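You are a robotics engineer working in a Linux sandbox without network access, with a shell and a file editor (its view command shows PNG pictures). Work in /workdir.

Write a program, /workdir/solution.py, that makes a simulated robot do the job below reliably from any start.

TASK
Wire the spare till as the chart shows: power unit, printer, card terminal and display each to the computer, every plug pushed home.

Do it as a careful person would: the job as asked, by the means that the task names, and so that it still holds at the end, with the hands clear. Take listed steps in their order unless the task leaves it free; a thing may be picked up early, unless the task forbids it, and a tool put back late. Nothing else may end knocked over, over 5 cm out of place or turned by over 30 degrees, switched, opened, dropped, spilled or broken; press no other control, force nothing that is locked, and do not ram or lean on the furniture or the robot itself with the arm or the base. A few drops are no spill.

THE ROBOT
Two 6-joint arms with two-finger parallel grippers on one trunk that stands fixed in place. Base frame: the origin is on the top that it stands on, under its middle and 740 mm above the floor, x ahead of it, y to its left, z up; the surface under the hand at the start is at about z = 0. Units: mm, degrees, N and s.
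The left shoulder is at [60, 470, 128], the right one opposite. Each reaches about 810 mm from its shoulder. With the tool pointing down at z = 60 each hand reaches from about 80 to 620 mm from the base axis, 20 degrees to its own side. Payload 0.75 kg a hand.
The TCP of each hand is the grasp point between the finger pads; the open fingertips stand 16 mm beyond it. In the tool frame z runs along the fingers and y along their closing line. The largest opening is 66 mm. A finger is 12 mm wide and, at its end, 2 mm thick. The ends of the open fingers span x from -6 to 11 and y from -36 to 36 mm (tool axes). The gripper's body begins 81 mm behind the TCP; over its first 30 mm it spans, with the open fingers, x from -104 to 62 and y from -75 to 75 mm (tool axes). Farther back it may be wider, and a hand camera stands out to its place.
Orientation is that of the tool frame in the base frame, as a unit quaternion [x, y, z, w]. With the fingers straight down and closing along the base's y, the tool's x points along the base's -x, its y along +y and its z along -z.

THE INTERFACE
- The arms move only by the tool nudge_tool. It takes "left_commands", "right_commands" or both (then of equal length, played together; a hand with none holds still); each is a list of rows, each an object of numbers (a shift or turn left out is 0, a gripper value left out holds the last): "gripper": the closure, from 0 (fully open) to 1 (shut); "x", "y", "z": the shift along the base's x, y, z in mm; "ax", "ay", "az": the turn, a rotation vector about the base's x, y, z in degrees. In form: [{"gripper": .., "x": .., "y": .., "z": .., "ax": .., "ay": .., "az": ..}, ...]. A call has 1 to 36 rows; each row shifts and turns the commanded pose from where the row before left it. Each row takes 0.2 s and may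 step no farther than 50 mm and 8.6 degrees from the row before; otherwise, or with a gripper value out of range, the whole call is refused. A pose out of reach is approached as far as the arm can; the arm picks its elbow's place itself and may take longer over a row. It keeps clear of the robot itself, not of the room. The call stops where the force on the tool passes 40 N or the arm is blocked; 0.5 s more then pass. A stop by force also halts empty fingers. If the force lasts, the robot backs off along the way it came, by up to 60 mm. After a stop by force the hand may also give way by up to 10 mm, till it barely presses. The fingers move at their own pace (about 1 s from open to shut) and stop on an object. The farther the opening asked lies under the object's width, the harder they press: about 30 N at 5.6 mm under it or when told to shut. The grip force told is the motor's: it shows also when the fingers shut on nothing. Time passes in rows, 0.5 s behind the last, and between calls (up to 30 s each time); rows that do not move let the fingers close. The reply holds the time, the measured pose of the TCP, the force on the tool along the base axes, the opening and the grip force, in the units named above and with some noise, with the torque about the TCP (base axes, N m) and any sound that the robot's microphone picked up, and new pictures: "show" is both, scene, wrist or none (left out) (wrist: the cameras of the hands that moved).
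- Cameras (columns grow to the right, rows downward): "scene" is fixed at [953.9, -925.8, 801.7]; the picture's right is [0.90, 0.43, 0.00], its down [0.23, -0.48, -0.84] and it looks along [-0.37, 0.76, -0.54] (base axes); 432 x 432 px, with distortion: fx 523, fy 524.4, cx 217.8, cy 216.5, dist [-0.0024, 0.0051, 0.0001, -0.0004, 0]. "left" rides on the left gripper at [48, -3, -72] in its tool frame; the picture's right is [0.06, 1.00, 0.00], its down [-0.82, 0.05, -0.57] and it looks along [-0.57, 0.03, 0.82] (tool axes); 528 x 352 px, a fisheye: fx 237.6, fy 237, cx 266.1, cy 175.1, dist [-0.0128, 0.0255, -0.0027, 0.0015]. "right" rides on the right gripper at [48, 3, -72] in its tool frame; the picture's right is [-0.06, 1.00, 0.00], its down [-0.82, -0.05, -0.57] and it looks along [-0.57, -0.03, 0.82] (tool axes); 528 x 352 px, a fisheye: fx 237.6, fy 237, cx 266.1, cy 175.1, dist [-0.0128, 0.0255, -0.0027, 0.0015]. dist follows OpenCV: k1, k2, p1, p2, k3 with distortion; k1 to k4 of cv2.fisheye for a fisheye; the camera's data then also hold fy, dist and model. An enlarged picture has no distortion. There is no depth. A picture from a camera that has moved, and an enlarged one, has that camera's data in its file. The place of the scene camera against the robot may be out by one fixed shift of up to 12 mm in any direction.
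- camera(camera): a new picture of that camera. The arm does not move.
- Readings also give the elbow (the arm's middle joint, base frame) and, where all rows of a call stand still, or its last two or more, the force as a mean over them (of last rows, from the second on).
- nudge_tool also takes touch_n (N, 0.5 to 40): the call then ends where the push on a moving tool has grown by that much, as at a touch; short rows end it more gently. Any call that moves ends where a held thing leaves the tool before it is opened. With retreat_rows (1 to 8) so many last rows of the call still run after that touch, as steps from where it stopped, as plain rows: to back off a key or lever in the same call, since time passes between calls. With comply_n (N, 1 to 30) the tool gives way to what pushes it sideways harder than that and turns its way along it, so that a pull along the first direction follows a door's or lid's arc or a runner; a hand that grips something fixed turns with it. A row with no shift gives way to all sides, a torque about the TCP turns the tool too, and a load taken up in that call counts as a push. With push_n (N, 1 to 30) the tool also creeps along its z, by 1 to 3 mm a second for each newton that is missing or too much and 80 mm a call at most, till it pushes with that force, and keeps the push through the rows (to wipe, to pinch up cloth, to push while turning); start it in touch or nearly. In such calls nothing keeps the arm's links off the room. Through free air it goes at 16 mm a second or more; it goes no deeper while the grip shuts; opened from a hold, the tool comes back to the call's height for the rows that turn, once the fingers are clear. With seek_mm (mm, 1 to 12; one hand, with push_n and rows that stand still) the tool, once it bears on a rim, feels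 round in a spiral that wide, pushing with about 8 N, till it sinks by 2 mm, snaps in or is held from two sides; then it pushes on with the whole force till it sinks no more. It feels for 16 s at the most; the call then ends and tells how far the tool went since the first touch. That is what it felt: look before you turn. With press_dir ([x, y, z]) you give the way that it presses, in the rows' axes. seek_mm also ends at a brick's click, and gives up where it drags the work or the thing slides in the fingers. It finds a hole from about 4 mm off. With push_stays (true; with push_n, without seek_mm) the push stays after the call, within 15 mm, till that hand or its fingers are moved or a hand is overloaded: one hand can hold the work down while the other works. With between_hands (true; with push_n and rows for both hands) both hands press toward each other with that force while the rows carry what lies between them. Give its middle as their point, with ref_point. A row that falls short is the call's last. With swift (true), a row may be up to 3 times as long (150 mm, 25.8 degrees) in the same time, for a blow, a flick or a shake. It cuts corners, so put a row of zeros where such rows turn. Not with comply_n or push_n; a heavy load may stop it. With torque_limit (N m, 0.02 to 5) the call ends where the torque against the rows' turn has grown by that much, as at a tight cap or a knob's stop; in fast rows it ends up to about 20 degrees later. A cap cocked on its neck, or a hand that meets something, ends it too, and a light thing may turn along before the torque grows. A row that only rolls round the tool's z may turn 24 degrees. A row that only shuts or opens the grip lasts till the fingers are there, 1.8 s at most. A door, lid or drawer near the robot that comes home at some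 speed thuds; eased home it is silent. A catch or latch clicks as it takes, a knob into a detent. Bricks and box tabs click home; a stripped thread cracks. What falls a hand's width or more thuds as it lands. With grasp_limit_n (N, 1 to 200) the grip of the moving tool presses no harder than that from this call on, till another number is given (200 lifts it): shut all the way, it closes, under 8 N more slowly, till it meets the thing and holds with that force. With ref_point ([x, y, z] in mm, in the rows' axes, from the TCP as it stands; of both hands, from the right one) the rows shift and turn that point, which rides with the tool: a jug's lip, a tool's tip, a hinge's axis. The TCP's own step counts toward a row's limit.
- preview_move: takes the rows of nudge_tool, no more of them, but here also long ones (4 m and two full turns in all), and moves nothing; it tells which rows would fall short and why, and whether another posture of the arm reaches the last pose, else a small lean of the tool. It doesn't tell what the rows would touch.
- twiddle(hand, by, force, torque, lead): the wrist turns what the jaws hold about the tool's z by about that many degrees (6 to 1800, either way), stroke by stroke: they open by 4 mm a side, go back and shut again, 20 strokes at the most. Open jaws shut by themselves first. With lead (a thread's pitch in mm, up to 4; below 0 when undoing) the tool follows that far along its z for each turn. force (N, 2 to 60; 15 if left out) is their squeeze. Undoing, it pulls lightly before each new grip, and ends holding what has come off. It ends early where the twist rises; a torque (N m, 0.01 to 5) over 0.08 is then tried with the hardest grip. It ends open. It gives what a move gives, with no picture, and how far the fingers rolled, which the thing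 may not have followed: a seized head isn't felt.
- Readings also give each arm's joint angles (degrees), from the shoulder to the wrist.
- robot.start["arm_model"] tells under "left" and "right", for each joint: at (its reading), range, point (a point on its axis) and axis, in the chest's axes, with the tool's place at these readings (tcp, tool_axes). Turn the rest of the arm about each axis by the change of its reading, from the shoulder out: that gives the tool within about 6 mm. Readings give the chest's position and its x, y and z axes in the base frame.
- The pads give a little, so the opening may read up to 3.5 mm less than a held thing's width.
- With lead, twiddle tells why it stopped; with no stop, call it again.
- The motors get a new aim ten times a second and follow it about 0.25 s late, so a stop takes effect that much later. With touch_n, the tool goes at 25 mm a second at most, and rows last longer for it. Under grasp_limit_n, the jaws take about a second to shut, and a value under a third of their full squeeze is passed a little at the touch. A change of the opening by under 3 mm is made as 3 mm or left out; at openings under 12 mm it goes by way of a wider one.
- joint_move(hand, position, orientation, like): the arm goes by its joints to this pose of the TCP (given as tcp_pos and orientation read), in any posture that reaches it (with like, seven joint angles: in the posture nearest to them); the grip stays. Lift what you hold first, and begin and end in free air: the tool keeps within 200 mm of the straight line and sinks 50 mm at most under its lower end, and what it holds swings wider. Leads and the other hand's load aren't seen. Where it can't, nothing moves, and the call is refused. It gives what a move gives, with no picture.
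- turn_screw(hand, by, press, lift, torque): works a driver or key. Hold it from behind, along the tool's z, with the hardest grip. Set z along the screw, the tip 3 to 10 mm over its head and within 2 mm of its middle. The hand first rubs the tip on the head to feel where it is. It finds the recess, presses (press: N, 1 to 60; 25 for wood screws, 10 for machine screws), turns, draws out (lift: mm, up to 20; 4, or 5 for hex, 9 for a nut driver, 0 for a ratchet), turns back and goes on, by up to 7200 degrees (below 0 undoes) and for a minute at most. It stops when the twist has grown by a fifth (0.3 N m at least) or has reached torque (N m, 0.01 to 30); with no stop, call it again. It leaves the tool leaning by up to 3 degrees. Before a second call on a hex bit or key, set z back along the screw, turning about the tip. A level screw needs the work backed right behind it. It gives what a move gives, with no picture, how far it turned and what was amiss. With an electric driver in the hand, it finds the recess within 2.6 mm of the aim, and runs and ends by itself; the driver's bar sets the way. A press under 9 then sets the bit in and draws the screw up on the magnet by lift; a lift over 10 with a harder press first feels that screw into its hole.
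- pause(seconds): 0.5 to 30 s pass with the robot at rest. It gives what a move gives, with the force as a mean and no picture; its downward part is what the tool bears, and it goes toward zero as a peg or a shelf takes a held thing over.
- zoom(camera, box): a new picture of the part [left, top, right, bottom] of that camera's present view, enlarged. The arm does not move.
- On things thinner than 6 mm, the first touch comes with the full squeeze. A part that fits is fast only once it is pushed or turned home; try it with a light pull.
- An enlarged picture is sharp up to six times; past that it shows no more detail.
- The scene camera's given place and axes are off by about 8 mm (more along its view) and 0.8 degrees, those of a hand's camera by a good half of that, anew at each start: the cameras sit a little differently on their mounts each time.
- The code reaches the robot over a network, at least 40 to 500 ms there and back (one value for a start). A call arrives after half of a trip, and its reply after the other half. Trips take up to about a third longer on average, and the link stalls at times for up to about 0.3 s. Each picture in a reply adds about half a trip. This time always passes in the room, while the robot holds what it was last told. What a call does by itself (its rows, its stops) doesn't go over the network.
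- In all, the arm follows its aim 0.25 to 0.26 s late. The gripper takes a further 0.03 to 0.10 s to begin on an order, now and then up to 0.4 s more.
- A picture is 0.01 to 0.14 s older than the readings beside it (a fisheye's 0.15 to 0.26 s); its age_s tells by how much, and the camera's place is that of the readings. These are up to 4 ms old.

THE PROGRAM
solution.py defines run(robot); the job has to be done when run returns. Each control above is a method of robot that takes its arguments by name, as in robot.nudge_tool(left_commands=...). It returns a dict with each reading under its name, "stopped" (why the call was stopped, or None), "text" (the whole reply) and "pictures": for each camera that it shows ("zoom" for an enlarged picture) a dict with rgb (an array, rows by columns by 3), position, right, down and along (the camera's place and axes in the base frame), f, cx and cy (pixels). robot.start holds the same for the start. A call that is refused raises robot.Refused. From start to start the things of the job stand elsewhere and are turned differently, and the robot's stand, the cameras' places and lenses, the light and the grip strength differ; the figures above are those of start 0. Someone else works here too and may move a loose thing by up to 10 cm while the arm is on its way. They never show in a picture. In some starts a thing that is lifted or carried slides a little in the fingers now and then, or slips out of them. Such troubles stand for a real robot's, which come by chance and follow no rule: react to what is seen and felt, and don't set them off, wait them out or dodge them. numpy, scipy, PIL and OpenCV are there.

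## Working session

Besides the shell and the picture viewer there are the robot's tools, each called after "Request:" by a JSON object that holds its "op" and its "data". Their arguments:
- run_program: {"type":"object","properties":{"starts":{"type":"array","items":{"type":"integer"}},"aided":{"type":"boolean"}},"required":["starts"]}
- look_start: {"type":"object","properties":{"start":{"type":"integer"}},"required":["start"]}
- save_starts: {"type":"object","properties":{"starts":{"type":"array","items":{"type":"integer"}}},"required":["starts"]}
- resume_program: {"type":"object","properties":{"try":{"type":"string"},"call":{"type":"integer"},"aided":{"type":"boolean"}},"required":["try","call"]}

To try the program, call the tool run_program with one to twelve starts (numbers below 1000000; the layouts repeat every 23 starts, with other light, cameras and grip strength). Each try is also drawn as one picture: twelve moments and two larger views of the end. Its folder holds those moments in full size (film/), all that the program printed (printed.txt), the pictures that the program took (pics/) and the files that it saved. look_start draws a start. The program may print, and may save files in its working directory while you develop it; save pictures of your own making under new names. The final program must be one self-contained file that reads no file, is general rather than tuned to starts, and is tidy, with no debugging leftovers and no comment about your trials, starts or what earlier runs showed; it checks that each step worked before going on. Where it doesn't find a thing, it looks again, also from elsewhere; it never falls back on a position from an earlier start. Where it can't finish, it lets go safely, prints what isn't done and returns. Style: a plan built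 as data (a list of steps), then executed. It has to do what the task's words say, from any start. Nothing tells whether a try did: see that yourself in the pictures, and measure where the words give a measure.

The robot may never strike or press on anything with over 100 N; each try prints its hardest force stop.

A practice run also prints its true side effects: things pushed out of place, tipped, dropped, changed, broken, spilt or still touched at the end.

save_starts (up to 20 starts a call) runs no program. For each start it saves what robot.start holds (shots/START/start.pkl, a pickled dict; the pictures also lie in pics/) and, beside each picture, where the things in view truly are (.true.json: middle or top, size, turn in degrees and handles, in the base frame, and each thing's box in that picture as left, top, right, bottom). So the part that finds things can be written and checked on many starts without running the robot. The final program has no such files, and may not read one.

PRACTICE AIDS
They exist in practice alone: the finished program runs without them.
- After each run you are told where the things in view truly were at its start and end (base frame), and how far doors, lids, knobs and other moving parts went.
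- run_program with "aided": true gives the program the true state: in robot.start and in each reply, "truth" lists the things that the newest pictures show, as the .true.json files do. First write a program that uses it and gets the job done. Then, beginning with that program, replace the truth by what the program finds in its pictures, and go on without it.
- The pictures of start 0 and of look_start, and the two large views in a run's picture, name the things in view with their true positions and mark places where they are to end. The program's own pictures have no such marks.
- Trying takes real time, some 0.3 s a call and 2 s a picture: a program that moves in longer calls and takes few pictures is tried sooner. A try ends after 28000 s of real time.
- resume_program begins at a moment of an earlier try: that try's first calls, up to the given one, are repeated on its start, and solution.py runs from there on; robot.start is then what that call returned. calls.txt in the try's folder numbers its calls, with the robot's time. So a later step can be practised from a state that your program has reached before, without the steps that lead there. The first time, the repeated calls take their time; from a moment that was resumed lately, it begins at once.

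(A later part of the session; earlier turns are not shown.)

```bash
cd /workdir/dev; wc -l src/*.py; cat src/f_job.py
```

```text
   243 src/a_base.py
   399 src/b_vision.py
   262 src/c_rig.py
   214 src/d_bench.py
   382 src/e_grips.py
   716 src/f_job.py
  2216 total
# -------------------------------------------------------------------------------------------- skills

CHART_ASIDE = flat(122, 0, 0, 0)  # between the shoulders, where it leaves both arms the most room
CARRY_Z = 82.0  # a held plug passes over those that are plugged in
FIRM_PUSH = 30.0  # N
GRIP_TOLERANCE = (1, 1.5, 1, 3, 2, 3)
LOOSE_HOLD, KNOWN_HOLD = (5, 1, 4, 1, 8, 1), (3, .5, 2, .5, 6, .5)  # how far a plug may sit off in the fingers


class Insertion:
    """Guides a held plug into its socket."""

    def __init__(self, bench, arm, socket, hold):
        self.rig, self.bench, self.arm, self.socket, self.colour = bench.rig, bench, arm, socket, socket.colour
        self.hold, self.pose = hold, bench.socket_pose(socket)
        self.tilt = best_entry(bench, arm, socket, hold)[1]
        self.drag, self.pushes, self.pitches = arm.force, 0, cycle((0, -2, 2, -4))

    @property
    def feasible(self):
        return best_entry(self.bench, self.arm, self.socket, self.hold)[0] < 4

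    @property
    def tip(self):
        return inverse(self.hold) @ tip_of(self.colour)

    @property
    def place(self):
        """Where the tip is, in the socket's frame."""
        return (inverse(self.pose) @ self.arm.pose @ self.tip)[:3, 3]

    def tool(self, depth, y=0.0, z=0.0, pitch=0.0):
        """The tool's pose for a place of the tip, pitched further where the elbow would be too straight to steer."""
        tools = self.pose @ shift(depth, y, z) @ turn(Y, pitch + np.arange(0, 15, 0.25)) @ self.tilt @ inverse(self.tip)
        return tools[np.minimum(self.arm.reach_room(tools), np.interp(depth, (-10, 3), (1.5, 9.5))).argmax()]

    def see_socket(self, search, spread):
        arm = self.arm
        view = self.rig.hand_view(arm, arm.box_round(apply(self.pose, [0, 0, 10]), 26 + search))
        view.hidden |= view.cover([apply(arm.pose @ inverse(self.hold), corners) for corners in
                                   (CORNERS * BODY[self.colour], plug_solids(self.colour)[2][0])], 5)
        pose, share = fit_socket(view, self.colour, self.pose, search, np.repeat([spread, spread / 30], 3))
        if share > 0.45:
            self.pose = pose
            self.bench.note(arm, view, apply(pose, [0, 0, LABEL_UP]), self.socket)
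        return share > 0.45

    def sight(self):
        """Comes nearer in steps, looking at the plug and the socket. Tells whether the socket was made out."""
        seen, holds = 0, [self.hold]
        for depth in (-23, -16, -10):
            self.rig.glide(self.arm, self.tool(depth), 5)
            holds.append(see_hold(self.rig, self.arm, self.colour, holds[0], KNOWN_HOLD))
            self.hold = medoid(holds)
            if not self.feasible:
                return False
            seen += self.see_socket(*((12, 8), (4, 3), (3, 2))[seen])
        return seen > 1

    def line_up(self, offset):
        for depth in (-6, -3, -1, -9, -6, -3, -1, -9, -5, -2):
            self.rig.glide(self.arm, self.tool(depth, *offset), 5)
            DBG("near", self.place)
            if self.place[0] > -4.5 and np.abs(self.place[1:] - offset).max() < 0.6:
                return

    def enter(self, offset):
        """Feels for the opening with a light push. Tells whether the tip went in."""
        self.line_up(offset)
        self.drag = self.arm.force
        for force in (0, 3, 6, 9):
            stopped = self.rig.press(self.arm, self.tool(3, *offset), self.tip, force * self.pose[:3, X], 2 if force else 5)
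            DBG("enter", force, self.place)
            if stopped or self.place[0] > 3:
                break
        return self.place[0] > 2.2

    def may_push(self, level):
        depth, _, z = self.place
        return not self.rig.heard("snap") and 1 < depth < TIP[self.colour][0] + 7 and abs(z - level) < 8

    def push_steadily(self):
        """Pushes ever harder from the waist and the wrist, since a stretched arm drifts when its elbow is worked."""
        level = self.place[2]
        for force in (8, 12, 16, 19, 22, 25, 28):
            goal = self.arm.swung(self.tool(*self.place + [1, 0, 0]), self.tip)
            if not self.may_push(level) or self.rig.press(self.arm, goal, self.tip, force * self.pose[:3, X]):
                return
            DBG("push", force, untwist(inverse(self.pose) @ self.arm.pose @ self.tip), (self.drag - self.arm.force) @ self.pose[:3, :3], self.rig.sounds, "steady")

    def push_rocking(self, pitch):
        """Pushes ever harder, keeping the plug level and at last rocking it."""
        arm, inward, level, rocking = self.arm, self.pose[:3, X], self.place[2], cycle((-2.5, 0, 2.5, 0))
        force, trim = 8.0, np.zeros(3)
        for _ in range(16):
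            if not self.may_push(level):
                return
            depth, y, z = self.place
            dip = np.clip(2 * (z - level), -5, 5)
            goal = self.tool(depth + 1.5, y, z, pitch - dip + (next(rocking) if force > 18 else 0))
            stopped = self.rig.press(arm, goal, self.tip, force * inward + trim)
            DBG("push", force, untwist(inverse(self.pose) @ arm.pose @ self.tip), (self.drag - arm.force) @ self.pose[:3, :3], self.rig.sounds)
            trim = np.clip(trim + 0.5 * np.clip(force * inward - (self.drag - arm.force), -6, 6), -8, 8)
            if stopped:
                force, trim = 14.0, np.zeros(3)
            elif self.place[0] < depth + 1.2:
                force = min(force + (4 if force < 18 else 2.5), FIRM_PUSH)

    def push_home(self):
        """Pushes in another way each time. Tells whether the plug snapped home."""
        self.pushes += 1
        if self.pushes % 3 and stretch(self.arm.side, self.arm.pose) > 540:
            self.push_steadily()
        else:
            self.push_rocking(next(self.pitches))
        self.rig.press(self.arm, self.arm.pose, self.tip, np.zeros(3))
        return self.rig.heard("snap")

    def withdraw(self):
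        """Draws out a plug that has not snapped. Tells whether it came out under a light pull."""
        for force in (0, 4, 8, 12):
            if self.place[0] > 1:
                self.rig.press(self.arm, self.tool(self.place[0] - 3), self.tip, -force * self.pose[:3, X])
        return self.place[0] < 3

    def run(self):
        """Tells whether the plug is home. If it is not, it is still held, outside the socket if it came out."""
        self.rig.sounds, outside = "", self.place[0] < 1
        for offset in ((0, 0), (0, 0), (0, 1), (0, -1), (1, 0), (-1, 0)):
            if outside and not (self.feasible and self.sight()):
                continue
            if (not outside or self.enter(offset)) and self.push_home():
                return True
            outside = self.withdraw()
            if outside:
                self.rig.glide(self.arm, self.tool(-20), 4)
                self.rig.fix_aim(self.arm)
        return False


def see_hold(rig, arm, colour, hold, spread):
    """Measures how a plug sits in the fingers. Gives the tool's pose in the plug's frame."""
    view = rig.hand_view(arm, arm.box_round(apply(arm.pose @ inverse(hold), [2, 0, 0]), 30))
    fits = []
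    for along, pitch in ((0, 0), (-6, 0), (6, 0), (0, -15), (0, 15), (0, -35), (0, 35)):
        fits.append(refine_plug(view, colour, arm.pose @ inverse(hold) @ shift(along) @ turn(Y, pitch), spread))
        if fits[-1][1] > 0.7:
            break
    plug, share, _ = max(fits, key=lambda fit: fit[1])
    if share < 0.4 or arm.gap < 8:
        raise Trouble("the plug is not in the fingers")
    return inverse(plug) @ arm.pose


class Fitter:
    """Does the steps of the plan."""

    def __init__(self, robot):
        self.rig = Rig(robot)
        self.bench = Bench(self.rig)
        self.chart_home, self.snags = None, dict.fromkeys(COLOURS, 0)
        self.doubtful = set()  # sockets in which a plug may have been left without a snap
        self.setbacks, self.dice = 0, np.random.default_rng(0)

    def chance(self, count):
        """Noise for the planners' costs, so that what has failed is tried in another way."""
        return 0.2 * min(self.setbacks, 4) * self.dice.random(count)

    def attempt(self, purpose, skill, arguments, tries):
        """Does a step, and again if it fails. Tells whether it worked."""
        self.setbacks = 0
        for _ in range(tries):
            try:
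                skill(self, *arguments)
                return True
            except (Trouble, self.rig.robot.Refused) as trouble:
                print(f"Setback in trying to {purpose}: {trouble}")
                self.setbacks += 1
                self.let_go()
        return False

    # Getting about

    def travel(self, arm, tool, pace=28, floor=0):
        """Goes up as far as needed, across or round a corner, and down to a pose. The other arm makes way first."""
        for other in self.rig.arms:
            if other is not arm and length(tool[:3, 3] - tool_at(arm.side, arm.rest)[:3, 3]) > 1:
                self.park(other)
        boxes, ends = self.bench.obstacles(), np.array([arm.pose, tool])
        ways = []
        for corner, level in product((0, 1, 2), max(min(ends[:, 2, 3]), floor) + np.r_[0:260:15]):
            up, over = joints_for(arm.side, shift(z=np.maximum(level - ends[:, 2, 3], 0)) @ ends)
            via = (up, np.r_[over[0], up[1:]], np.r_[up[0], over[1:]])[corner]
            room = arm_clearance(boxes, arm.side, np.r_[arm.course(up, via, 12), arm.course(via, over, 12)], arm.gap).min()
            ways.append((min(room, 16) - level / 200 - 6 * (corner > 0), [up, via, over]))
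            if room > 16:
                break
        here = arm.joints
        for stop in max(ways, key=lambda way: way[0])[1] + [joints_for(arm.side, tool)]:
            if np.abs(stop - here).max() > 0.3:
                self.rig.follow({arm: arm.course(arm.joints, stop, pace)}, 0)
            here = stop

    def park(self, *arms):
        for arm in arms or self.rig.arms:
            if np.abs(arm.joints - arm.rest).max() > 12:
                self.travel(arm, tool_at(arm.side, arm.rest), 36, CARRY_Z)
                self.rig.fix_aim(arm)

    def look_at(self, target, arm=None):
        """Takes a hand to a place from which it sees a point, and gives its view."""
        arm = arm or min(self.rig.arms, key=lambda arm: length(target - shoulder(arm.side)))
        beyond_row = abs(self.bench.local(target)[1]) > ROW_HALF
        x, y, z, lean = options(range(-200 if beyond_row else 100, 201, 33), range(-660, 661, 20), (105, 135), (0, -15, -30))
        places = apply(self.bench.row, np.stack([x, y, z], 1))
        sight = target - places
        tools = shift(*places.T) @ pointing_down(bearing(sight), lean)
        joints = joints_for(arm.side, tools)
        cost = (shortfall(arm.reach_room(tools), 15) + shortfall(arm.joint_room(joints) - 4, 8)
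                + shortfall(arm_clearance(self.bench.obstacles(), arm.side, joints, FULL_GAP) - 15, 30)
                + np.abs(length(sight[:, :2]) + sight[:, 2] + 3 * lean - 65) / 200 - lean / 150 + self.chance(len(x)))
        if arm.gap < FULL_GAP - 5:
            self.rig.open([arm], FULL_GAP)
        self.travel(arm, tools[cost.argmin()])
        self.rig.play({arm: [arm.aim]})
        return self.rig.hand_view(arm, WIDE_BOX)

    def release(self, arm):
        self.rig.open([arm], arm.gap + 13)
        self.rig.glide(arm, shift(z=HOVER) @ arm.pose)

    def lay_down(self, arm):
        """Lowers a held plug to the table, or lays a hanging lead along the open table."""
        bench = self.bench
        if arm.gap > 8:
            self.rig.glide(arm, above_table(shift(z=-400) @ arm.pose, arm.gap + 12, 10), 8)
        elif arm.gap > 0.4 and arm.pose[2, 3] > CARRY_Z:
            middle, home = bench.local([shoulder(arm.side) / 10, shoulder(arm.side)])[:, 1]
            points = apply(bench.row @ flat(85, middle, 0, -90 * np.sign(home)), LAYING[:, :3, 3])
            tools = pinching(arm, shift(*points.T), bearing(points - shoulder(arm.side)) - arm.joints[5], 0)
            self.travel(arm, tools[0], 20)
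            self.rig.glide(arm, tools, 14)

    def let_go(self):
        """After a setback: lays down whatever a hand holds, and takes the hands away."""
        for arm, _ in product(sorted(self.rig.arms, key=lambda arm: -arm.squeeze), range(3)):
            try:
                if arm.squeeze > 5:
                    self.lay_down(arm)
                if arm.squeeze > 5 or arm.pose[2, 3] < HOVER:
                    self.release(arm)
                self.park(arm)
            except (Trouble, self.rig.robot.Refused):
                self.rig.open([arm], arm.gap + 13)

    # Finding things

    def wide_views(self):
        """The scene camera's view of the table, then those of both hands as they swing towards its middle."""
        yield self.rig.scene_view(lattice((-80, 680), (-520, 520), (0, 330)))
        for arm in self.rig.arms:
            for waist in (0, -20, -35):
                posture = np.r_[waist * SIDES[arm.side], 12, 70, 0, 98, (waist + 80) * SIDES[arm.side]]
                self.rig.follow({arm: np.linspace(arm.joints, posture, 13)[1:]})
                yield self.rig.hand_view(arm, WIDE_BOX)
            self.rig.follow({arm: np.linspace(arm.joints, arm.rest, 17)[1:]})

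    def find_row(self):
        rig, bench = self.rig, self.bench
        for arm in rig.arms:
            rig.fix_aim(arm)
        rig.follow({arm: np.linspace(arm.joints, arm.rest, 17)[1:] for arm in rig.arms})
        scene = None
        for view in self.wide_views():
            scene = scene or view
            row = find_series({colour: find_labels(view, colour) for colour in COLOURS}, SOCKET_PITCH, 9)[0]
            if row is not None:
                break
        else:
            raise Trouble("the computer's sockets are not in sight")
        bench.row = bench.first_row = row
        bench.note_labels(None, scene)
        self.find_chart(scene)
        bench.hide_devices(scene, 5)
        rays = {c: [bench.scene_ray(plug[:3, 3]) for plug in find_plugs(scene, c, bench.on_table)[:2]] for c in COLOURS}
        for arm in rig.arms:
            self.calibrate_arm(arm, rays)
            scene.pose, scene.hidden[:] = rig.scene_pose, 0
            self.find_chart(scene)

    def calibrate_arm(self, arm, rays):
        """Shows a hand's camera its own fingers, and labels and plugs that the scene camera sees too."""
        rig, bench = self.rig, self.bench
        side = np.sign(bench.local(shoulder(arm.side))[1])
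        for target in ([0, 250 * side, 50], [0, 60 * side, 50], [130, 30 * side, 0]):
            view = self.look_at(apply(bench.row, target), arm)
            if target[2] == 0:
                shots = []
                for gap in (13, 36, FULL_GAP):
                    rig.open([arm], gap)
                    shots.append((rig.hand_view(arm, FINGER_BOX), arm.gap))
< truncated lines 310-436 >
...       swing({arm: arm.rest for arm in rig.arms})
        self.find_chart()
        if length(apply(bench.chart, [[0, -100, 0], [0, 100, 0]]) - apply(goal, [[0, -100, 0], [0, 100, 0]])).max() > 25:
            raise Trouble("the chart does not stand where it was put")

    # Whole leads

    def see_cord(self, colour, pinch):
        """Finds the piece to be pinched with the hand's camera. Gives how far off it is, and how high it lies."""
        bench, arm = self.bench, pinch.arm
        view = self.rig.hand_view(arm, arm.box_round(pinch.spot, 65))
        bench.hide_devices(view, 12)
        off_cord = cv2.distanceTransform(1 - view.coloured(colour), cv2.DIST_L2, 5) / view.scale_at(pinch.spot)
        likeness = np.where(view.hidden, 0.3, np.maximum(1 - off_cord / 6, 0) ** 2).astype(np.float32)
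        piece = bench.cords[colour][length(bench.cords[colour] - pinch.spot) < 45][::2]
        slant = self.rig.scene_pose[:3, 3] - pinch.spot
        guesses = lattice(range(-16, 17, 2), range(-16, 17, 2), range(0, 43, 3))
        shifts = guesses * [1, 1, 0] + guesses[:, 2:] * slant / slant[2]
        match = sample(likeness, view.project(piece + shifts[:, None]), 0.3).mean(1)
        best = (match - (length(guesses[:, :2]) / 40) ** 2 - guesses[:, 2] / 300).argmax()
        DBG("cord", shifts[best], match[best])
        if match[best] < 0.45:
            raise Trouble("the cord is not where it was seen")
        return shifts[best]

    def pinch_cord(self, colour, pinch):
        rig, arm = self.rig, pinch.arm
        rig.open([arm], PINCH_GAP)
        self.travel(arm, pinch.lift[1], floor=CARRY_Z)
        rig.play({arm: [arm.aim]}, 0)
        x, y, height = self.see_cord(colour, pinch)
        on_table, level = shift(x, y) @ above_table(pinch.lift[0], 4, 0), height - 7
        for _ in range(3):
            for above, pace in ((22, 10), (13, 5), (7, 5)):
                rig.glide(arm, shift(z=max(level, 0) + above) @ on_table, pace)
            rig.sink(arm, on_table[2, 3] + (level if level > 2 else -14), on_table[2, 3])
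            rig.open([arm], 0)
            DBG("pinched", arm.gap, (arm.pose - on_table)[:3, 3], arm.force)
            if 0.6 < arm.gap < 5:
                return
            level = height + 3 if arm.gap >= 5 else level - 9
            rig.open([arm], PINCH_GAP)
        raise Trouble("the fingers did not get the cord alone")

    def haul(self, colour, haul):
        """Lifts a lead by its bend, so that its plugs hang free, and lays it down."""
        rig, arm = self.rig, haul.pinch.arm
        self.pinch_cord(colour, haul.pinch)
        rig.glide(arm, haul.pinch.lift[1:], 18, 2)
        rig.glide(arm, haul.swing, 20, 4)
        if haul.lay is not None:
            self.bench.laid[colour] = apply(haul.lay, SLACK_LEAD)
        rig.glide(arm, haul.laying, 14)
        slipped = arm.gap < 0.4
        self.release(arm)
        if slipped:
            raise Trouble("the cord has slipped out of the fingers")

    def tug(self, colour, anchor):
        """Draws the part of a lead that is farthest from a point onto open table."""
        cord = np.r_[self.bench.cords[colour], [anchor]]
        tug = cheapest(Hauler(self.bench, colour, self.chance).tugs(cord[length(cord - anchor).argmax()]))
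        if tug is None:
            raise Trouble("the lead is out of sight or out of reach")
        self.haul(colour, tug)

    def move_lead(self, colour, goal_costs):
        """Hauls a lead, with one hand or with both in turn, to where a cost is least."""
        bench, relay_cost = self.bench, 0.6
        for _ in range(5):
            self.find_lead(colour, lambda: bench.bend(colour) is not None or bench.overhangs(colour))
            if bench.overhangs(colour):
                self.tug(colour, apply(bench.row, [-1e5, 0, 0]))
                continue
            bend, haul = bench.bend(colour, 15), None
            if bend is not None:
                haul = cheapest(Hauler(bench, colour, self.chance).hauls(bend, goal_costs, relay_cost))
            if haul is None:
                self.tug(colour, [*bench.plugs, bench.row][0][:3, 3])
                continue
            self.haul(colour, haul)
            if haul.final:
                return
            relay_cost *= 3
        raise Trouble("the lead does not get there")

    def clear_away(self, colour):
        """Takes a lead beyond the end of the row where its device stands, to a place of its own."""
        bench = self.bench
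        side = np.sign(sum(map(bench.along.get, bench.sockets(colour))))

        def costs(lays):
            points = apply(lays, SLACK_LEAD[::3])
            x, y, _ = np.moveaxis(bench.local(points), -1, 0)
            short = ROW_HALF + np.interp(x, (20, 80), (70, 0)) - side * y
            cost = (np.maximum(short, 0) / 40 + np.hypot(2 * (x - 110), y) / 1000).mean(1)
            cost += np.maximum(x - TABLE_FRONT + 40, np.abs(y) - TABLE_HALF + 60).max(1).clip(0) / 100
            cost += 0.3 * (1 + side * lays[:, :3, X] @ bench.row[:3, Y])  # best with the plugs towards the middle
            points = points[cost < 3]
            cost[cost < 3] += (3 * nearness(bench.clutter(colour), points, 50) + 0.3 * ~bench.in_sight(points)).mean(1)
            return cost

        self.move_lead(colour, costs)

    def lay_out(self, colour):
        self.move_lead(colour, lambda lays: Router(self.bench, colour, self.chance).lay_costs(lays))

    # Plugs

    def gripping_as_seen(self, arm, colour, plug, grip):
        """The tool's pose for a grip. It follows a plug that a twist in its cord rolls, as far as there is room."""
        table = apply(plug, CORNERS * BODY[colour])[:, 2].min()
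        roll = np.degrees(np.arcsin(plug[2, Y]))
        lying = flat(*plug[:2, 3], apply(plug, [grip.along, 0, 0])[2] - table, yaw_of(plug))
        tools = shift(z=table) @ gripping(colour, lying @ turn(X, np.linspace(roll * (abs(roll) > 6), 0, 6)), grip)
        joints = joints_for(arm.side, tools)
        room = np.min([arm.reach_room(tools), arm.joint_room(joints),
                       arm_clearance(self.bench.obstacles(), arm.side, joints, arm.gap)], 0)
        return tools[np.minimum(room, 3).argmax()]

    def pick(self, arm, colour, plug, grip):
        """Takes a plug off the table, guided by the hand's camera. Gives the tool's pose in the plug's frame."""
        rig, bench = self.rig, self.bench
        rig.open([arm], jaw_gap(colour, grip))
        self.travel(arm, shift(z=HOVER) @ gripping(colour, plug, grip), floor=CARRY_Z)
        rig.play({arm: [arm.aim]}, 0)
        view = rig.hand_view(arm, arm.box_round(plug[:3, 3], 65))
        bench.hide_devices(view, 12)
        near = find_plugs(view, colour, lambda points: length(points - plug[:3, 3]) < 35)
        seen = min(near, key=lambda found: length(step_between(plug, found)), default=plug)
        seen, share, _ = refine_plug(view, colour, seen, (5, 5, 5, 4, 4, 4))
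        if share < 0.4 or length(step_between(plug, seen)[[0, 1, 5]]) > 28:
            raise Trouble("the plug is not where it was seen")
        bench.note(arm, view, seen[:3, 3], bench.scene_ray(plug[:3, 3]))

        rig.glide(arm, shift(z=15) @ self.gripping_as_seen(arm, colour, seen, grip))
        view = rig.hand_view(arm, arm.box_round(seen[:3, 3], 36))
        seen, share, _ = refine_plug(view, colour, seen, (4, 4, 4, 3, 3, 3))
        if share < 0.4:
            raise Trouble("the plug is not between the fingers")
        rig.settle(arm, self.gripping_as_seen(arm, colour, seen, grip), PAD, GRIP_TOLERANCE)
        if seen[2, X] < -0.08:  # its springy cord lifts its rear, so it is pressed flat in a light grip
            rig.open([arm], 2 * BODY[colour][1] - 2)
            rig.sink(arm, arm.pose[2, 3] - 10, arm.pose[2, 3])
            DBG("flattened", arm.gap, arm.squeeze, arm.pose)
        rig.open([arm], 0)
        if abs(arm.gap + 1.3 - 2 * BODY[colour][1]) > 1.6:
            raise Trouble(f"the jaws shut to {arm.gap} mm, which is not the plug's width")
        if bench.clutter(colour).query((seen @ tip_of(colour))[:2, 3])[0] < 12:
            rig.glide(arm, shift(*-20 * seen[:2, X], 6) @ arm.pose)  # out from under another cord
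        rig.glide(arm, shift(z=HOVER) @ arm.pose)
        return see_hold(rig, arm, colour, hold_of(colour, grip), LOOSE_HOLD)

    def put_down(self, arm, tool):
        self.travel(arm, shift(z=HOVER) @ tool, 16, CARRY_Z)
        self.rig.glide(arm, shift(z=1) @ tool, 8)
        self.release(arm)

    def plug_in(self, arm, socket, hold):
        """Tells whether the plug went home. If it did not, it is still held."""
        insertion = Insertion(self.bench, arm, socket, hold)
        if not insertion.feasible:
            return False
        self.travel(arm, shift(z=15) @ insertion.tool(-24), 16, CARRY_Z)
        return self.insert(insertion)

    def insert(self, insertion):
        self.doubtful.add(insertion.socket)
        home = insertion.run()
        if home or insertion.place[0] > 0:
            self.release(insertion.arm)
            if not home:
                raise Trouble("the plug sticks in its socket without having snapped home")
            self.bench.filled.add(insertion.socket)
        self.doubtful.discard(insertion.socket)
        return home

    def reseat(self, socket):
        """Looks whether a plug has been left in a socket, and pushes it home unless it sits flush."""
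        rig, bench, colour = self.rig, self.bench, socket.colour
        _, arm, lean, _ = min(entry_choices(bench, socket), key=lambda choice: choice[0])
        grip = Grip(REAR, 0, lean, 0, 0)
        rig.open([arm], FULL_GAP)
        self.travel(arm, shift(z=HOVER) @ gripping(colour, bench.seated_pose(socket), grip), floor=CARRY_Z)
        rig.play({arm: [arm.aim]})
        view = rig.hand_view(arm, arm.box_round(bench.socket_pose(socket)[:3, 3], 55))
        seated = fit_label(view, colour, bench.socket_pose(socket), (8, 8, 8, .3, .3, .3))[0] @ shift(-BODY[colour][0])
        plug, _, share = max((fit_plug(view, colour, seated @ shift(-out), (6, 1, 1e-3, 1, 1, 3)) for out in (0, 4, 8)),
                             key=lambda fit: fit[2])
        out = -(inverse(seated) @ plug)[0, 3]
        DBG("reseat", out, share, seated, plug)
        if share < 0.4 or out > TIP[colour][0]:
            self.doubtful.discard(socket)
        elif out < 1.8:
            self.doubtful.discard(socket)
            bench.filled.add(socket)
        else:
            rig.open([arm], jaw_gap(colour, grip))
            rig.settle(arm, self.gripping_as_seen(arm, colour, plug, grip), PAD, GRIP_TOLERANCE)
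            rig.open([arm], 0)
            insertion = Insertion(bench, arm, socket, inverse(plug) @ arm.pose)
            insertion.pose = plug @ shift(out + BODY[colour][0])
            insertion.pose[:3, :3] = seated[:3, :3]
            if not self.insert(insertion):
                raise Trouble("the plug has come out again")

    def rearrange(self, colour):
        seated = [self.bench.seated_pose(socket) for socket in self.bench.filled if socket.colour == colour]
        if seated:
            self.tug(colour, seated[0][:3, 3])
        else:
            self.lay_out(colour)

    def connect(self, colour):
        """Plugs a lead in. The more often its plugs have been shifted in vain, the more awkward a grip will do."""
        bench, detour = self.bench, 0.6
        for socket in self.doubtful & set(bench.sockets(colour)):
            self.reseat(socket)
        if self.setbacks > 1 and bench.loose(colour):
            self.rearrange(colour)
        while bench.loose(colour):
            if detour > 2.5:
                raise Trouble("a plug does not come to lie so that it can be plugged in")
            found = self.find_lead(colour, lambda: len(bench.plugs) == bench.loose(colour))
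            router = Router(bench, colour, self.chance)
            move = router.next_move(detour) if found else None
            detour += 0.45
            if move is None:
                self.rearrange(colour)
                continue
            arm, socket, plug, grip, spots = move
            hold = self.pick(arm, colour, plug, grip)
            if not spots and self.plug_in(arm, socket, hold):
                detour = 0.6
            else:
                hold = hold if spots else see_hold(self.rig, arm, colour, hold, LOOSE_HOLD)
                self.put_down(arm, router.set_down(arm, hold, arm.joints[5], *spots or router.spots(socket))[1])

    def inspect(self):
        """Sees that each plug is still in its socket, with a hand's camera where the scene camera does not show it."""
        bench = self.bench
        self.park()
        scene = bench.table_view()
        for socket in sorted(bench.filled):
            place = bench.seated_pose(socket)[:3, 3]
            if not bench.shows_plug(scene, socket) and not bench.shows_plug(self.look_at(place), socket):
                bench.filled.remove(socket)


# ---------------------------------------------------------------------------------------------- plan

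Step = namedtuple("Step", "purpose skill arguments tries")

SURVEY = [Step("find the computer", Fitter.find_row, (), 2),
          Step("stand the chart clear of the arms", Fitter.set_chart_aside, (), 3),
          Step("find the other devices", Fitter.find_devices, (), 3),
          Step("see how the leads lie", Fitter.find_snags, (), 2)]


def wiring_plan(snags, cramped):
    """Leads that would later be handed over a plugged one are cleared away first, the freer of two before the other."""
    near, far = (sorted(pair, key=snags.get) for pair in (("blue", "red"), ("green", "yellow")))
    cleared, near = (far + near[:1], near[::-1]) if cramped else (far, near)
    plan = [Step(f"clear the {colour} lead away", Fitter.clear_away, (colour,), 4) for colour in cleared]
    for colour in near + ["yellow", "green"]:
        plan += [Step(f"lay the {colour} lead before its sockets", Fitter.lay_out, (colour,), 4),
                 Step(f"connect the {DEVICES[colour]}", Fitter.connect, (colour,), 5)]
    plan += [Step("inspect the plugs", Fitter.inspect, (), 2)]
    plan += [Step(f"finish connecting the {DEVICES[colour]}", Fitter.connect, (colour,), 3) for colour in COLOURS]
    return plan + [Step("put the chart back", Fitter.put_chart_back, (), 4), Step("clear the hands", Fitter.park, (), 2)]


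def execute(fitter, plan):
    """Does the steps in turn. Tells whether the job can go on, which needs the computer to have been found."""
    for step in plan:
        if not fitter.attempt(*step):
            print(f"Not done: {step.purpose}")
        if fitter.bench.row is None:
            return False
    return True


def run(robot):
    fitter = Fitter(robot)
    if execute(fitter, SURVEY):
        execute(fitter, wiring_plan(fitter.snags, fitter.bench.cramped))
    for colour in COLOURS:
        if fitter.bench.loose(colour):
            print(f"Not done: the {DEVICES[colour]} is not connected")
```

```bash
cd /workdir/dev; cat src/c_rig.py
```

```text
# --------------------------------------------------------------------------------------------- arms

FULL_GAP = 66.0
STIFFNESS = np.array([72, 400, 300, 50, 130, 12])  # of the joints, in N m a radian
WAIST_TORQUE = 8.5  # N m
LAG_SPREAD = np.array([.1, .5, .2, .15, .15, .1])
AIM_SCATTER = np.array([.45, .45, .45, .05, .05, .05])  # what a call adds to the aim by chance
FINGER_BOX, WIDE_BOX = [146, 20, 386, 260], [116, 10, 416, 290]


class Arm:
    """An arm's readings, its aim, and what has been learnt of its errors."""

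    def __init__(self, side, start):
        self.side = side
        self.offsets = np.zeros(6)  # true less read joint angles
        self.lag = np.array([[-.2, .5, -.3, -.3, -.3, -.2], [.2, 2.1, .7, .3, .3, .2]])  # after rising, after falling
        self.doubt = np.diag(np.r_[LAG_SPREAD, LAG_SPREAD, np.zeros(6)] ** 2)  # covariance of the lags and the aim
        self.read(start)
        self.set_aim(self.reading, 8)
        self.lens = start["pictures"][side]
        self.gains = white_gains(self.lens["rgb"])
        self.mount = inverse(self.pose) @ camera_pose(self.lens)
        self.rest = np.array([45 * SIDES[side], -12, 95, 0, 95, 0.0])

    def set_aim(self, aim, doubt):
        self.aim = aim
        self.doubt[12:], self.doubt[:, 12:] = 0, 0
        self.doubt[12:, 12:] = np.diag((doubt * AIM_SCATTER) ** 2)

    def read(self, reply):
        told = frame(Rotation.from_quat(reply[self.side + "_orientation"]), reply[self.side + "_tcp_pos"])
        joints = np.delete(reply[self.side + "_joint angles"], 2) * JOINT_SIGNS[self.side]
        J = jacobian(self.side, joints)
        self.reading = joints + np.linalg.solve(J.T @ J + 2 * np.eye(6), J.T @ step_between(tool_at(self.side, joints), told))
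        self.gap, self.squeeze = reply[self.side + "_grip_width"], reply[self.side + "_finger_force"]
        self.force = np.array(reply[self.side + "_ft_force"])

    @property
    def joints(self):
        return self.reading + self.offsets

    @property
    def pose(self):
        return tool_at(self.side, self.joints)

    def joint_room(self, joints):
        """Degrees left to the nearest joint limit, or to a wrist that is too straight."""
        read = joints - self.offsets
        return np.minimum(np.minimum(read - JOINT_LOW, JOINT_HIGH - read).min(-1), joints[..., 4] - 15)

    def reach_room(self, tool):
        return FULL_REACH - length(wrist_of(self.side, tool))

    def course(self, start, end, pace):
        """Joint angles, row by row, that swing the fingers round the shoulder from one posture to another."""
        a, b = tool_at(self.side, [start, end])[:, :3, 3] - shoulder(self.side)
        rows = int(np.ceil(max(length(b - a) / pace, np.abs(end - start).max() / min(7.5, pace), 1)))
        t = np.linspace(0, 1, rows + 1)[1:, None]
        joints = start + t * (end - start)
        a, b = (np.array([length(p[:2]), np.arctan2(p[1], p[0]), p[2]]) for p in (a, b))
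        radius, angle, z = (a + t * (b - a)).T
        tools = tool_at(self.side, joints)
        tools[:, :3, 3] = shoulder(self.side) + np.stack([radius * np.cos(angle), radius * np.sin(angle), z], 1)
        return joints + wrap(joints_for(self.side, tools) - joints)

    def swung(self, tool, point):
        """The pose that brings a frame on the tool nearest to its goal without moving the shoulder or the elbow."""
        J = jacobian(self.side, self.joints, point) * [1, 0, 0, 1, 1, 1]
        return tool_at(self.side, self.joints + np.linalg.pinv(J) @ step_between(self.pose @ point, tool @ point))

    def aims_for(self, course):
        """Aims that make up for each joint's lag, and the way each joint moves last."""
        here, way, aims = self.reading, np.zeros(6), []
        for goal in course - self.offsets:
            moving = np.abs(goal - here) > 0.04
            way = np.where(moving, np.sign(goal - here), way)
            here = np.where(moving, goal, here)
            aims.append(goal - (self.lag[0] * (1 + way) + self.lag[1] * (1 - way)) / 2)
        return np.array(aims), way

    def learn(self, way, moved):
        """A Kalman filter for the lags and the aim, fed by the joints that slid to rest."""
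        change = np.diag((LAG_SPREAD * min(0.05 + np.abs(moved).max() / 40, 1)) ** 2)
        self.doubt[:12, :12] += np.kron([[1, 0.6], [0.6, 1]], change)
        H = np.c_[np.diag(way > 0), np.diag(way < 0), np.linalg.pinv(jacobian(self.side, self.aim))][way != 0]
        surprise = (self.reading - self.aim)[way != 0] - H[:, :12] @ self.lag.ravel()
        gain = self.doubt @ H.T @ inverse(H @ self.doubt @ H.T + 0.05 ** 2 * np.eye(len(H)))
        self.doubt -= gain @ H @ self.doubt
        self.lag += (gain[:12] @ surprise).reshape(2, 6)
        self.aim = self.aim + np.linalg.pinv(jacobian(self.side, self.aim)) @ gain[12:] @ surprise

    def box_round(self, point, radius):
        """The part of the hand camera's fisheye picture that shows a ball."""
        local = apply(inverse(self.pose @ self.mount), point)
        off_axis = np.arctan2(length(local[:2]), local[2])
        middle = unit(local[:2]) * off_axis * self.lens["f"] + [self.lens["cx"], self.lens["cy"]]
        half = int(np.clip(self.lens["f"] * np.arctan2(radius, length(local)), 45, 140))
        u, v = np.clip(middle, half, np.array(np.shape(self.lens["rgb"])[1::-1]) - half).astype(int).tolist()
        return [u - half, v - half, u + half, v + half]


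class Rig:
    """Moves the arms and takes the pictures."""

    def __init__(self, robot):
        self.robot = robot
        self.arms = [Arm(side, robot.start) for side in SIDES]
        self.scene = robot.start["pictures"]["scene"]
        self.scene_pose, self.scene_gains = camera_pose(self.scene), white_gains(self.scene["rgb"])
        self.sounds = ""

    def call(self, control, **arguments):
        reply = getattr(self.robot, control)(**arguments)
        for arm in self.arms:
            arm.read(reply)
        self.sounds += str(reply.get("heard", ""))
        return reply

    def heard(self, sound):
        return sound in self.sounds

    def fix_aim(self, arm):
        """Rows only shift the aim, and it strays, so it is set outright now and then. Needs free air."""
        aim = arm.reading - arm.lag.mean(0)
        tool = tool_at(arm.side, aim)
        try:
            reply = self.call("joint_move", hand=arm.side, position=tool[:3, 3].tolist(),
                              orientation=Rotation.from_matrix(tool[:3, :3]).as_quat().tolist(),
                              like=np.insert(aim * JOINT_SIGNS[arm.side], 2, 0).tolist())
        except self.robot.Refused:
            return
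        arm.set_aim(*((arm.reading, 8) if reply["stopped"] else (aim, 1)))

    def play(self, aims, still=1):
        """Plays equally many joint aims for each arm as rows. Tells why it stopped, if it did."""
        rows = {arm: [] for arm in aims}
        for goals in zip(*aims.values()):
            goals = np.clip(goals, JOINT_LOW + 0.3, JOINT_HIGH - 0.3)
            steps = np.array([step_between(*tool_at(arm.side, [arm.aim, goal])) for arm, goal in zip(aims, goals)])
            turned = np.abs(goals - [arm.aim for arm in aims]).max()
            parts = int(max(length(steps[:, :3]).max() / 45, length(steps[:, 3:]).max() / 8.2, turned / 3 - 4)) + 1
            for arm, goal in zip(aims, goals):
                tools = tool_at(arm.side, np.linspace(arm.aim, goal, parts + 1))
                rows[arm] += [dict(zip(("x", "y", "z", "ax", "ay", "az"), step_between(A, B).tolist()))
                              for A, B in zip(tools, tools[1:])]
                arm.aim = goal
        rows = {arm.side + "_commands": its + [{"x": 0}] * still for arm, its in rows.items()}
        for first in range(0, max(map(len, rows.values())), 36):
            stopped = self.call("nudge_tool", **{name: its[first:first + 36] for name, its in rows.items()})["stopped"]
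            for arm in aims:
                arm.doubt[12:, 12:] += np.diag(AIM_SCATTER ** 2)
            if stopped:
                for arm in aims:
                    arm.set_aim(arm.reading, 8)
                return stopped
        return None

    def follow(self, courses, still=1):
        """Moves arms along courses of true joint angles through free air, and learns their lag."""
        before = {arm: arm.reading for arm in courses}
        planned = {arm: arm.aims_for(np.asarray(course)) for arm, course in courses.items()}
        stopped = self.play({arm: aims for arm, (aims, _) in planned.items()}, still)
        if stopped:
            raise Trouble(stopped)
        for arm, (_, way) in planned.items():
            if np.abs(arm.reading - arm.aim).max() > 12:
                raise Trouble("the arm is kept off its course")
            moved = arm.reading - before[arm]
            telling = (np.abs(moved) > 0.06) & ((way == 0) | (len(courses[arm]) == 1))
            arm.learn(np.where(telling, np.sign(moved), way), moved)

    def glide(self, arm, tools, pace=10, still=1):
        """Moves through free air to a pose, or through several."""
        stops = [arm.joints, *joints_for(arm.side, tools).reshape(-1, 6)]
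        self.follow({arm: np.concatenate([arm.course(a, b, pace) for a, b in zip(stops, stops[1:])])}, still)

    def settle(self, arm, tool, point, tolerance):
        """Brings a frame on the tool within a tolerance along and about its axes, sparing the sticky shoulder."""
        self.glide(arm, tool, 5)
        goal = tool @ point
        weigh = np.kron(np.eye(2), goal[:3, :3].T) / np.array(tolerance)[:, None]
        for _ in range(4):
            miss = weigh @ step_between(arm.pose @ point, goal)
            if np.abs(miss).max() < 1:
                return
            J = weigh @ jacobian(arm.side, arm.joints, point)
            for reluctance in (1e6, 1.0):
                step = np.linalg.solve(J.T @ J + np.diag([0.1, reluctance, 0.1, 0.1, 0.1, 0.1]), J.T @ miss)
                if np.abs(miss - J @ step).max() < 0.8:
                    break
            self.follow({arm: [arm.joints + step]})

    def press(self, arm, tool, point, force, rows=2):
        """Aims at a pose, and so far beyond that the soft joints exert a force at a frame on the tool.

        The arm counts as blocked when its waist lags too far, so the other joints take over from there.
        """
        joints = joints_for(arm.side, tool)
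        levers = np.degrees(jacobian(arm.side, joints, point)[:3].T) / 1000
        excess = levers[0] @ force - np.clip(levers[0] @ force, -WAIST_TORQUE, WAIST_TORQUE)
        if excess:
            sideways = (tool @ point)[:3, Y]
            force = force - sideways * np.clip(excess / (levers[0] @ sideways), -12, 12)
        aim = arm.aims_for(joints[None])[0][0] + np.degrees(levers @ force / STIFFNESS)
        return self.play({arm: np.linspace(arm.aim, aim, rows + 1)[1:]}, 0)

    def sink(self, arm, bottom, floor):
        """Lets a tool that is on its way down go on to a height, or until it rests lightly on the floor.

        Sticky joints hold a stretched arm back even in the air, so only a greater lag tells of a touch.
        """
        give = np.interp(stretch(arm.side, arm.pose), (300, 600), (4, 12))
        down = joints_for(arm.side, shift(z=-1) @ arm.pose) - joints_for(arm.side, arm.pose)
        aimed = height = arm.pose[2, 3]
        while height > bottom + 1.5:
            step = min(give / 2, height - bottom)
            self.play({arm: [arm.aim + step * down]})
            aimed, height = aimed - step, arm.pose[2, 3]
            if height - aimed > give + max(height - floor, 0):
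                self.play({arm: [arm.aim - (height - aimed - give / 2) * down]}, 0)
                return

    def open(self, arms, gap):
        closure = float(np.clip(1 - gap / FULL_GAP, 0, 1))
        if self.call("nudge_tool", **{arm.side + "_commands": [{"gripper": closure}] for arm in arms})["stopped"]:
            for arm in arms:
                arm.set_aim(arm.reading, 8)

    def hand_view(self, arm, box):
        view = View(self.robot.zoom(camera=arm.side, box=box)["pictures"]["zoom"], arm.gains, arm.pose @ arm.mount)
        rings = apply(arm.pose, finger_rings(arm.gap))
        view.hidden = view.cover([np.r_[a, b] for finger in rings for a, b in zip(finger, finger[1:])], 2)
        return view

    def in_scene(self, points):
        local = apply(inverse(self.scene_pose), points)
        return (np.abs(local[..., :2]) * self.scene["f"] < local[..., 2:] * (len(self.scene["rgb"]) / 2 - 6)).all(-1)

    def scene_view(self, zone):
        """The scene camera's view of a convex zone, put together from enlarged pictures."""
        rows, columns = np.shape(self.scene["rgb"])[:2]
        whole = View({"rgb": np.zeros((4 * rows, 4 * columns, 3)), **{k: 4 * self.scene[k] for k in ("f", "cx", "cy")}},
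                     1, self.scene_pose)
        wanted = whole.cover([zone])[::4, ::4]
        whole.hidden[:] = 1
        for i, j in product(range(4), repeat=2):
            box = [j * columns // 4, i * rows // 4, (j + 1) * columns // 4, (i + 1) * rows // 4]
            if wanted[box[1]:box[3], box[0]:box[2]].mean() < 0.01:
                continue
            tile = View(self.robot.zoom(camera="scene", box=box)["pictures"]["zoom"], self.scene_gains, whole.pose)
            ratio = tile.focal / whole.focal
            corners = (np.array([[0, 0], tile.img.shape[1::-1]]) - tile.centre) / ratio + whole.centre
            (left, top), (right, bottom) = np.clip(corners + [[0], [1.5]], 0, [4 * columns, 4 * rows]).astype(int)
            uv = np.stack(np.meshgrid(range(left, right), range(top, bottom)), -1)
            whole.img[top:bottom, left:right] = cv2.remap(
                tile.img, ((uv - whole.centre) * ratio + tile.centre).astype(np.float32), None, cv2.INTER_LINEAR,
                borderMode=cv2.BORDER_REPLICATE)
            whole.hidden[top:bottom, left:right] = 0
        return whole
```

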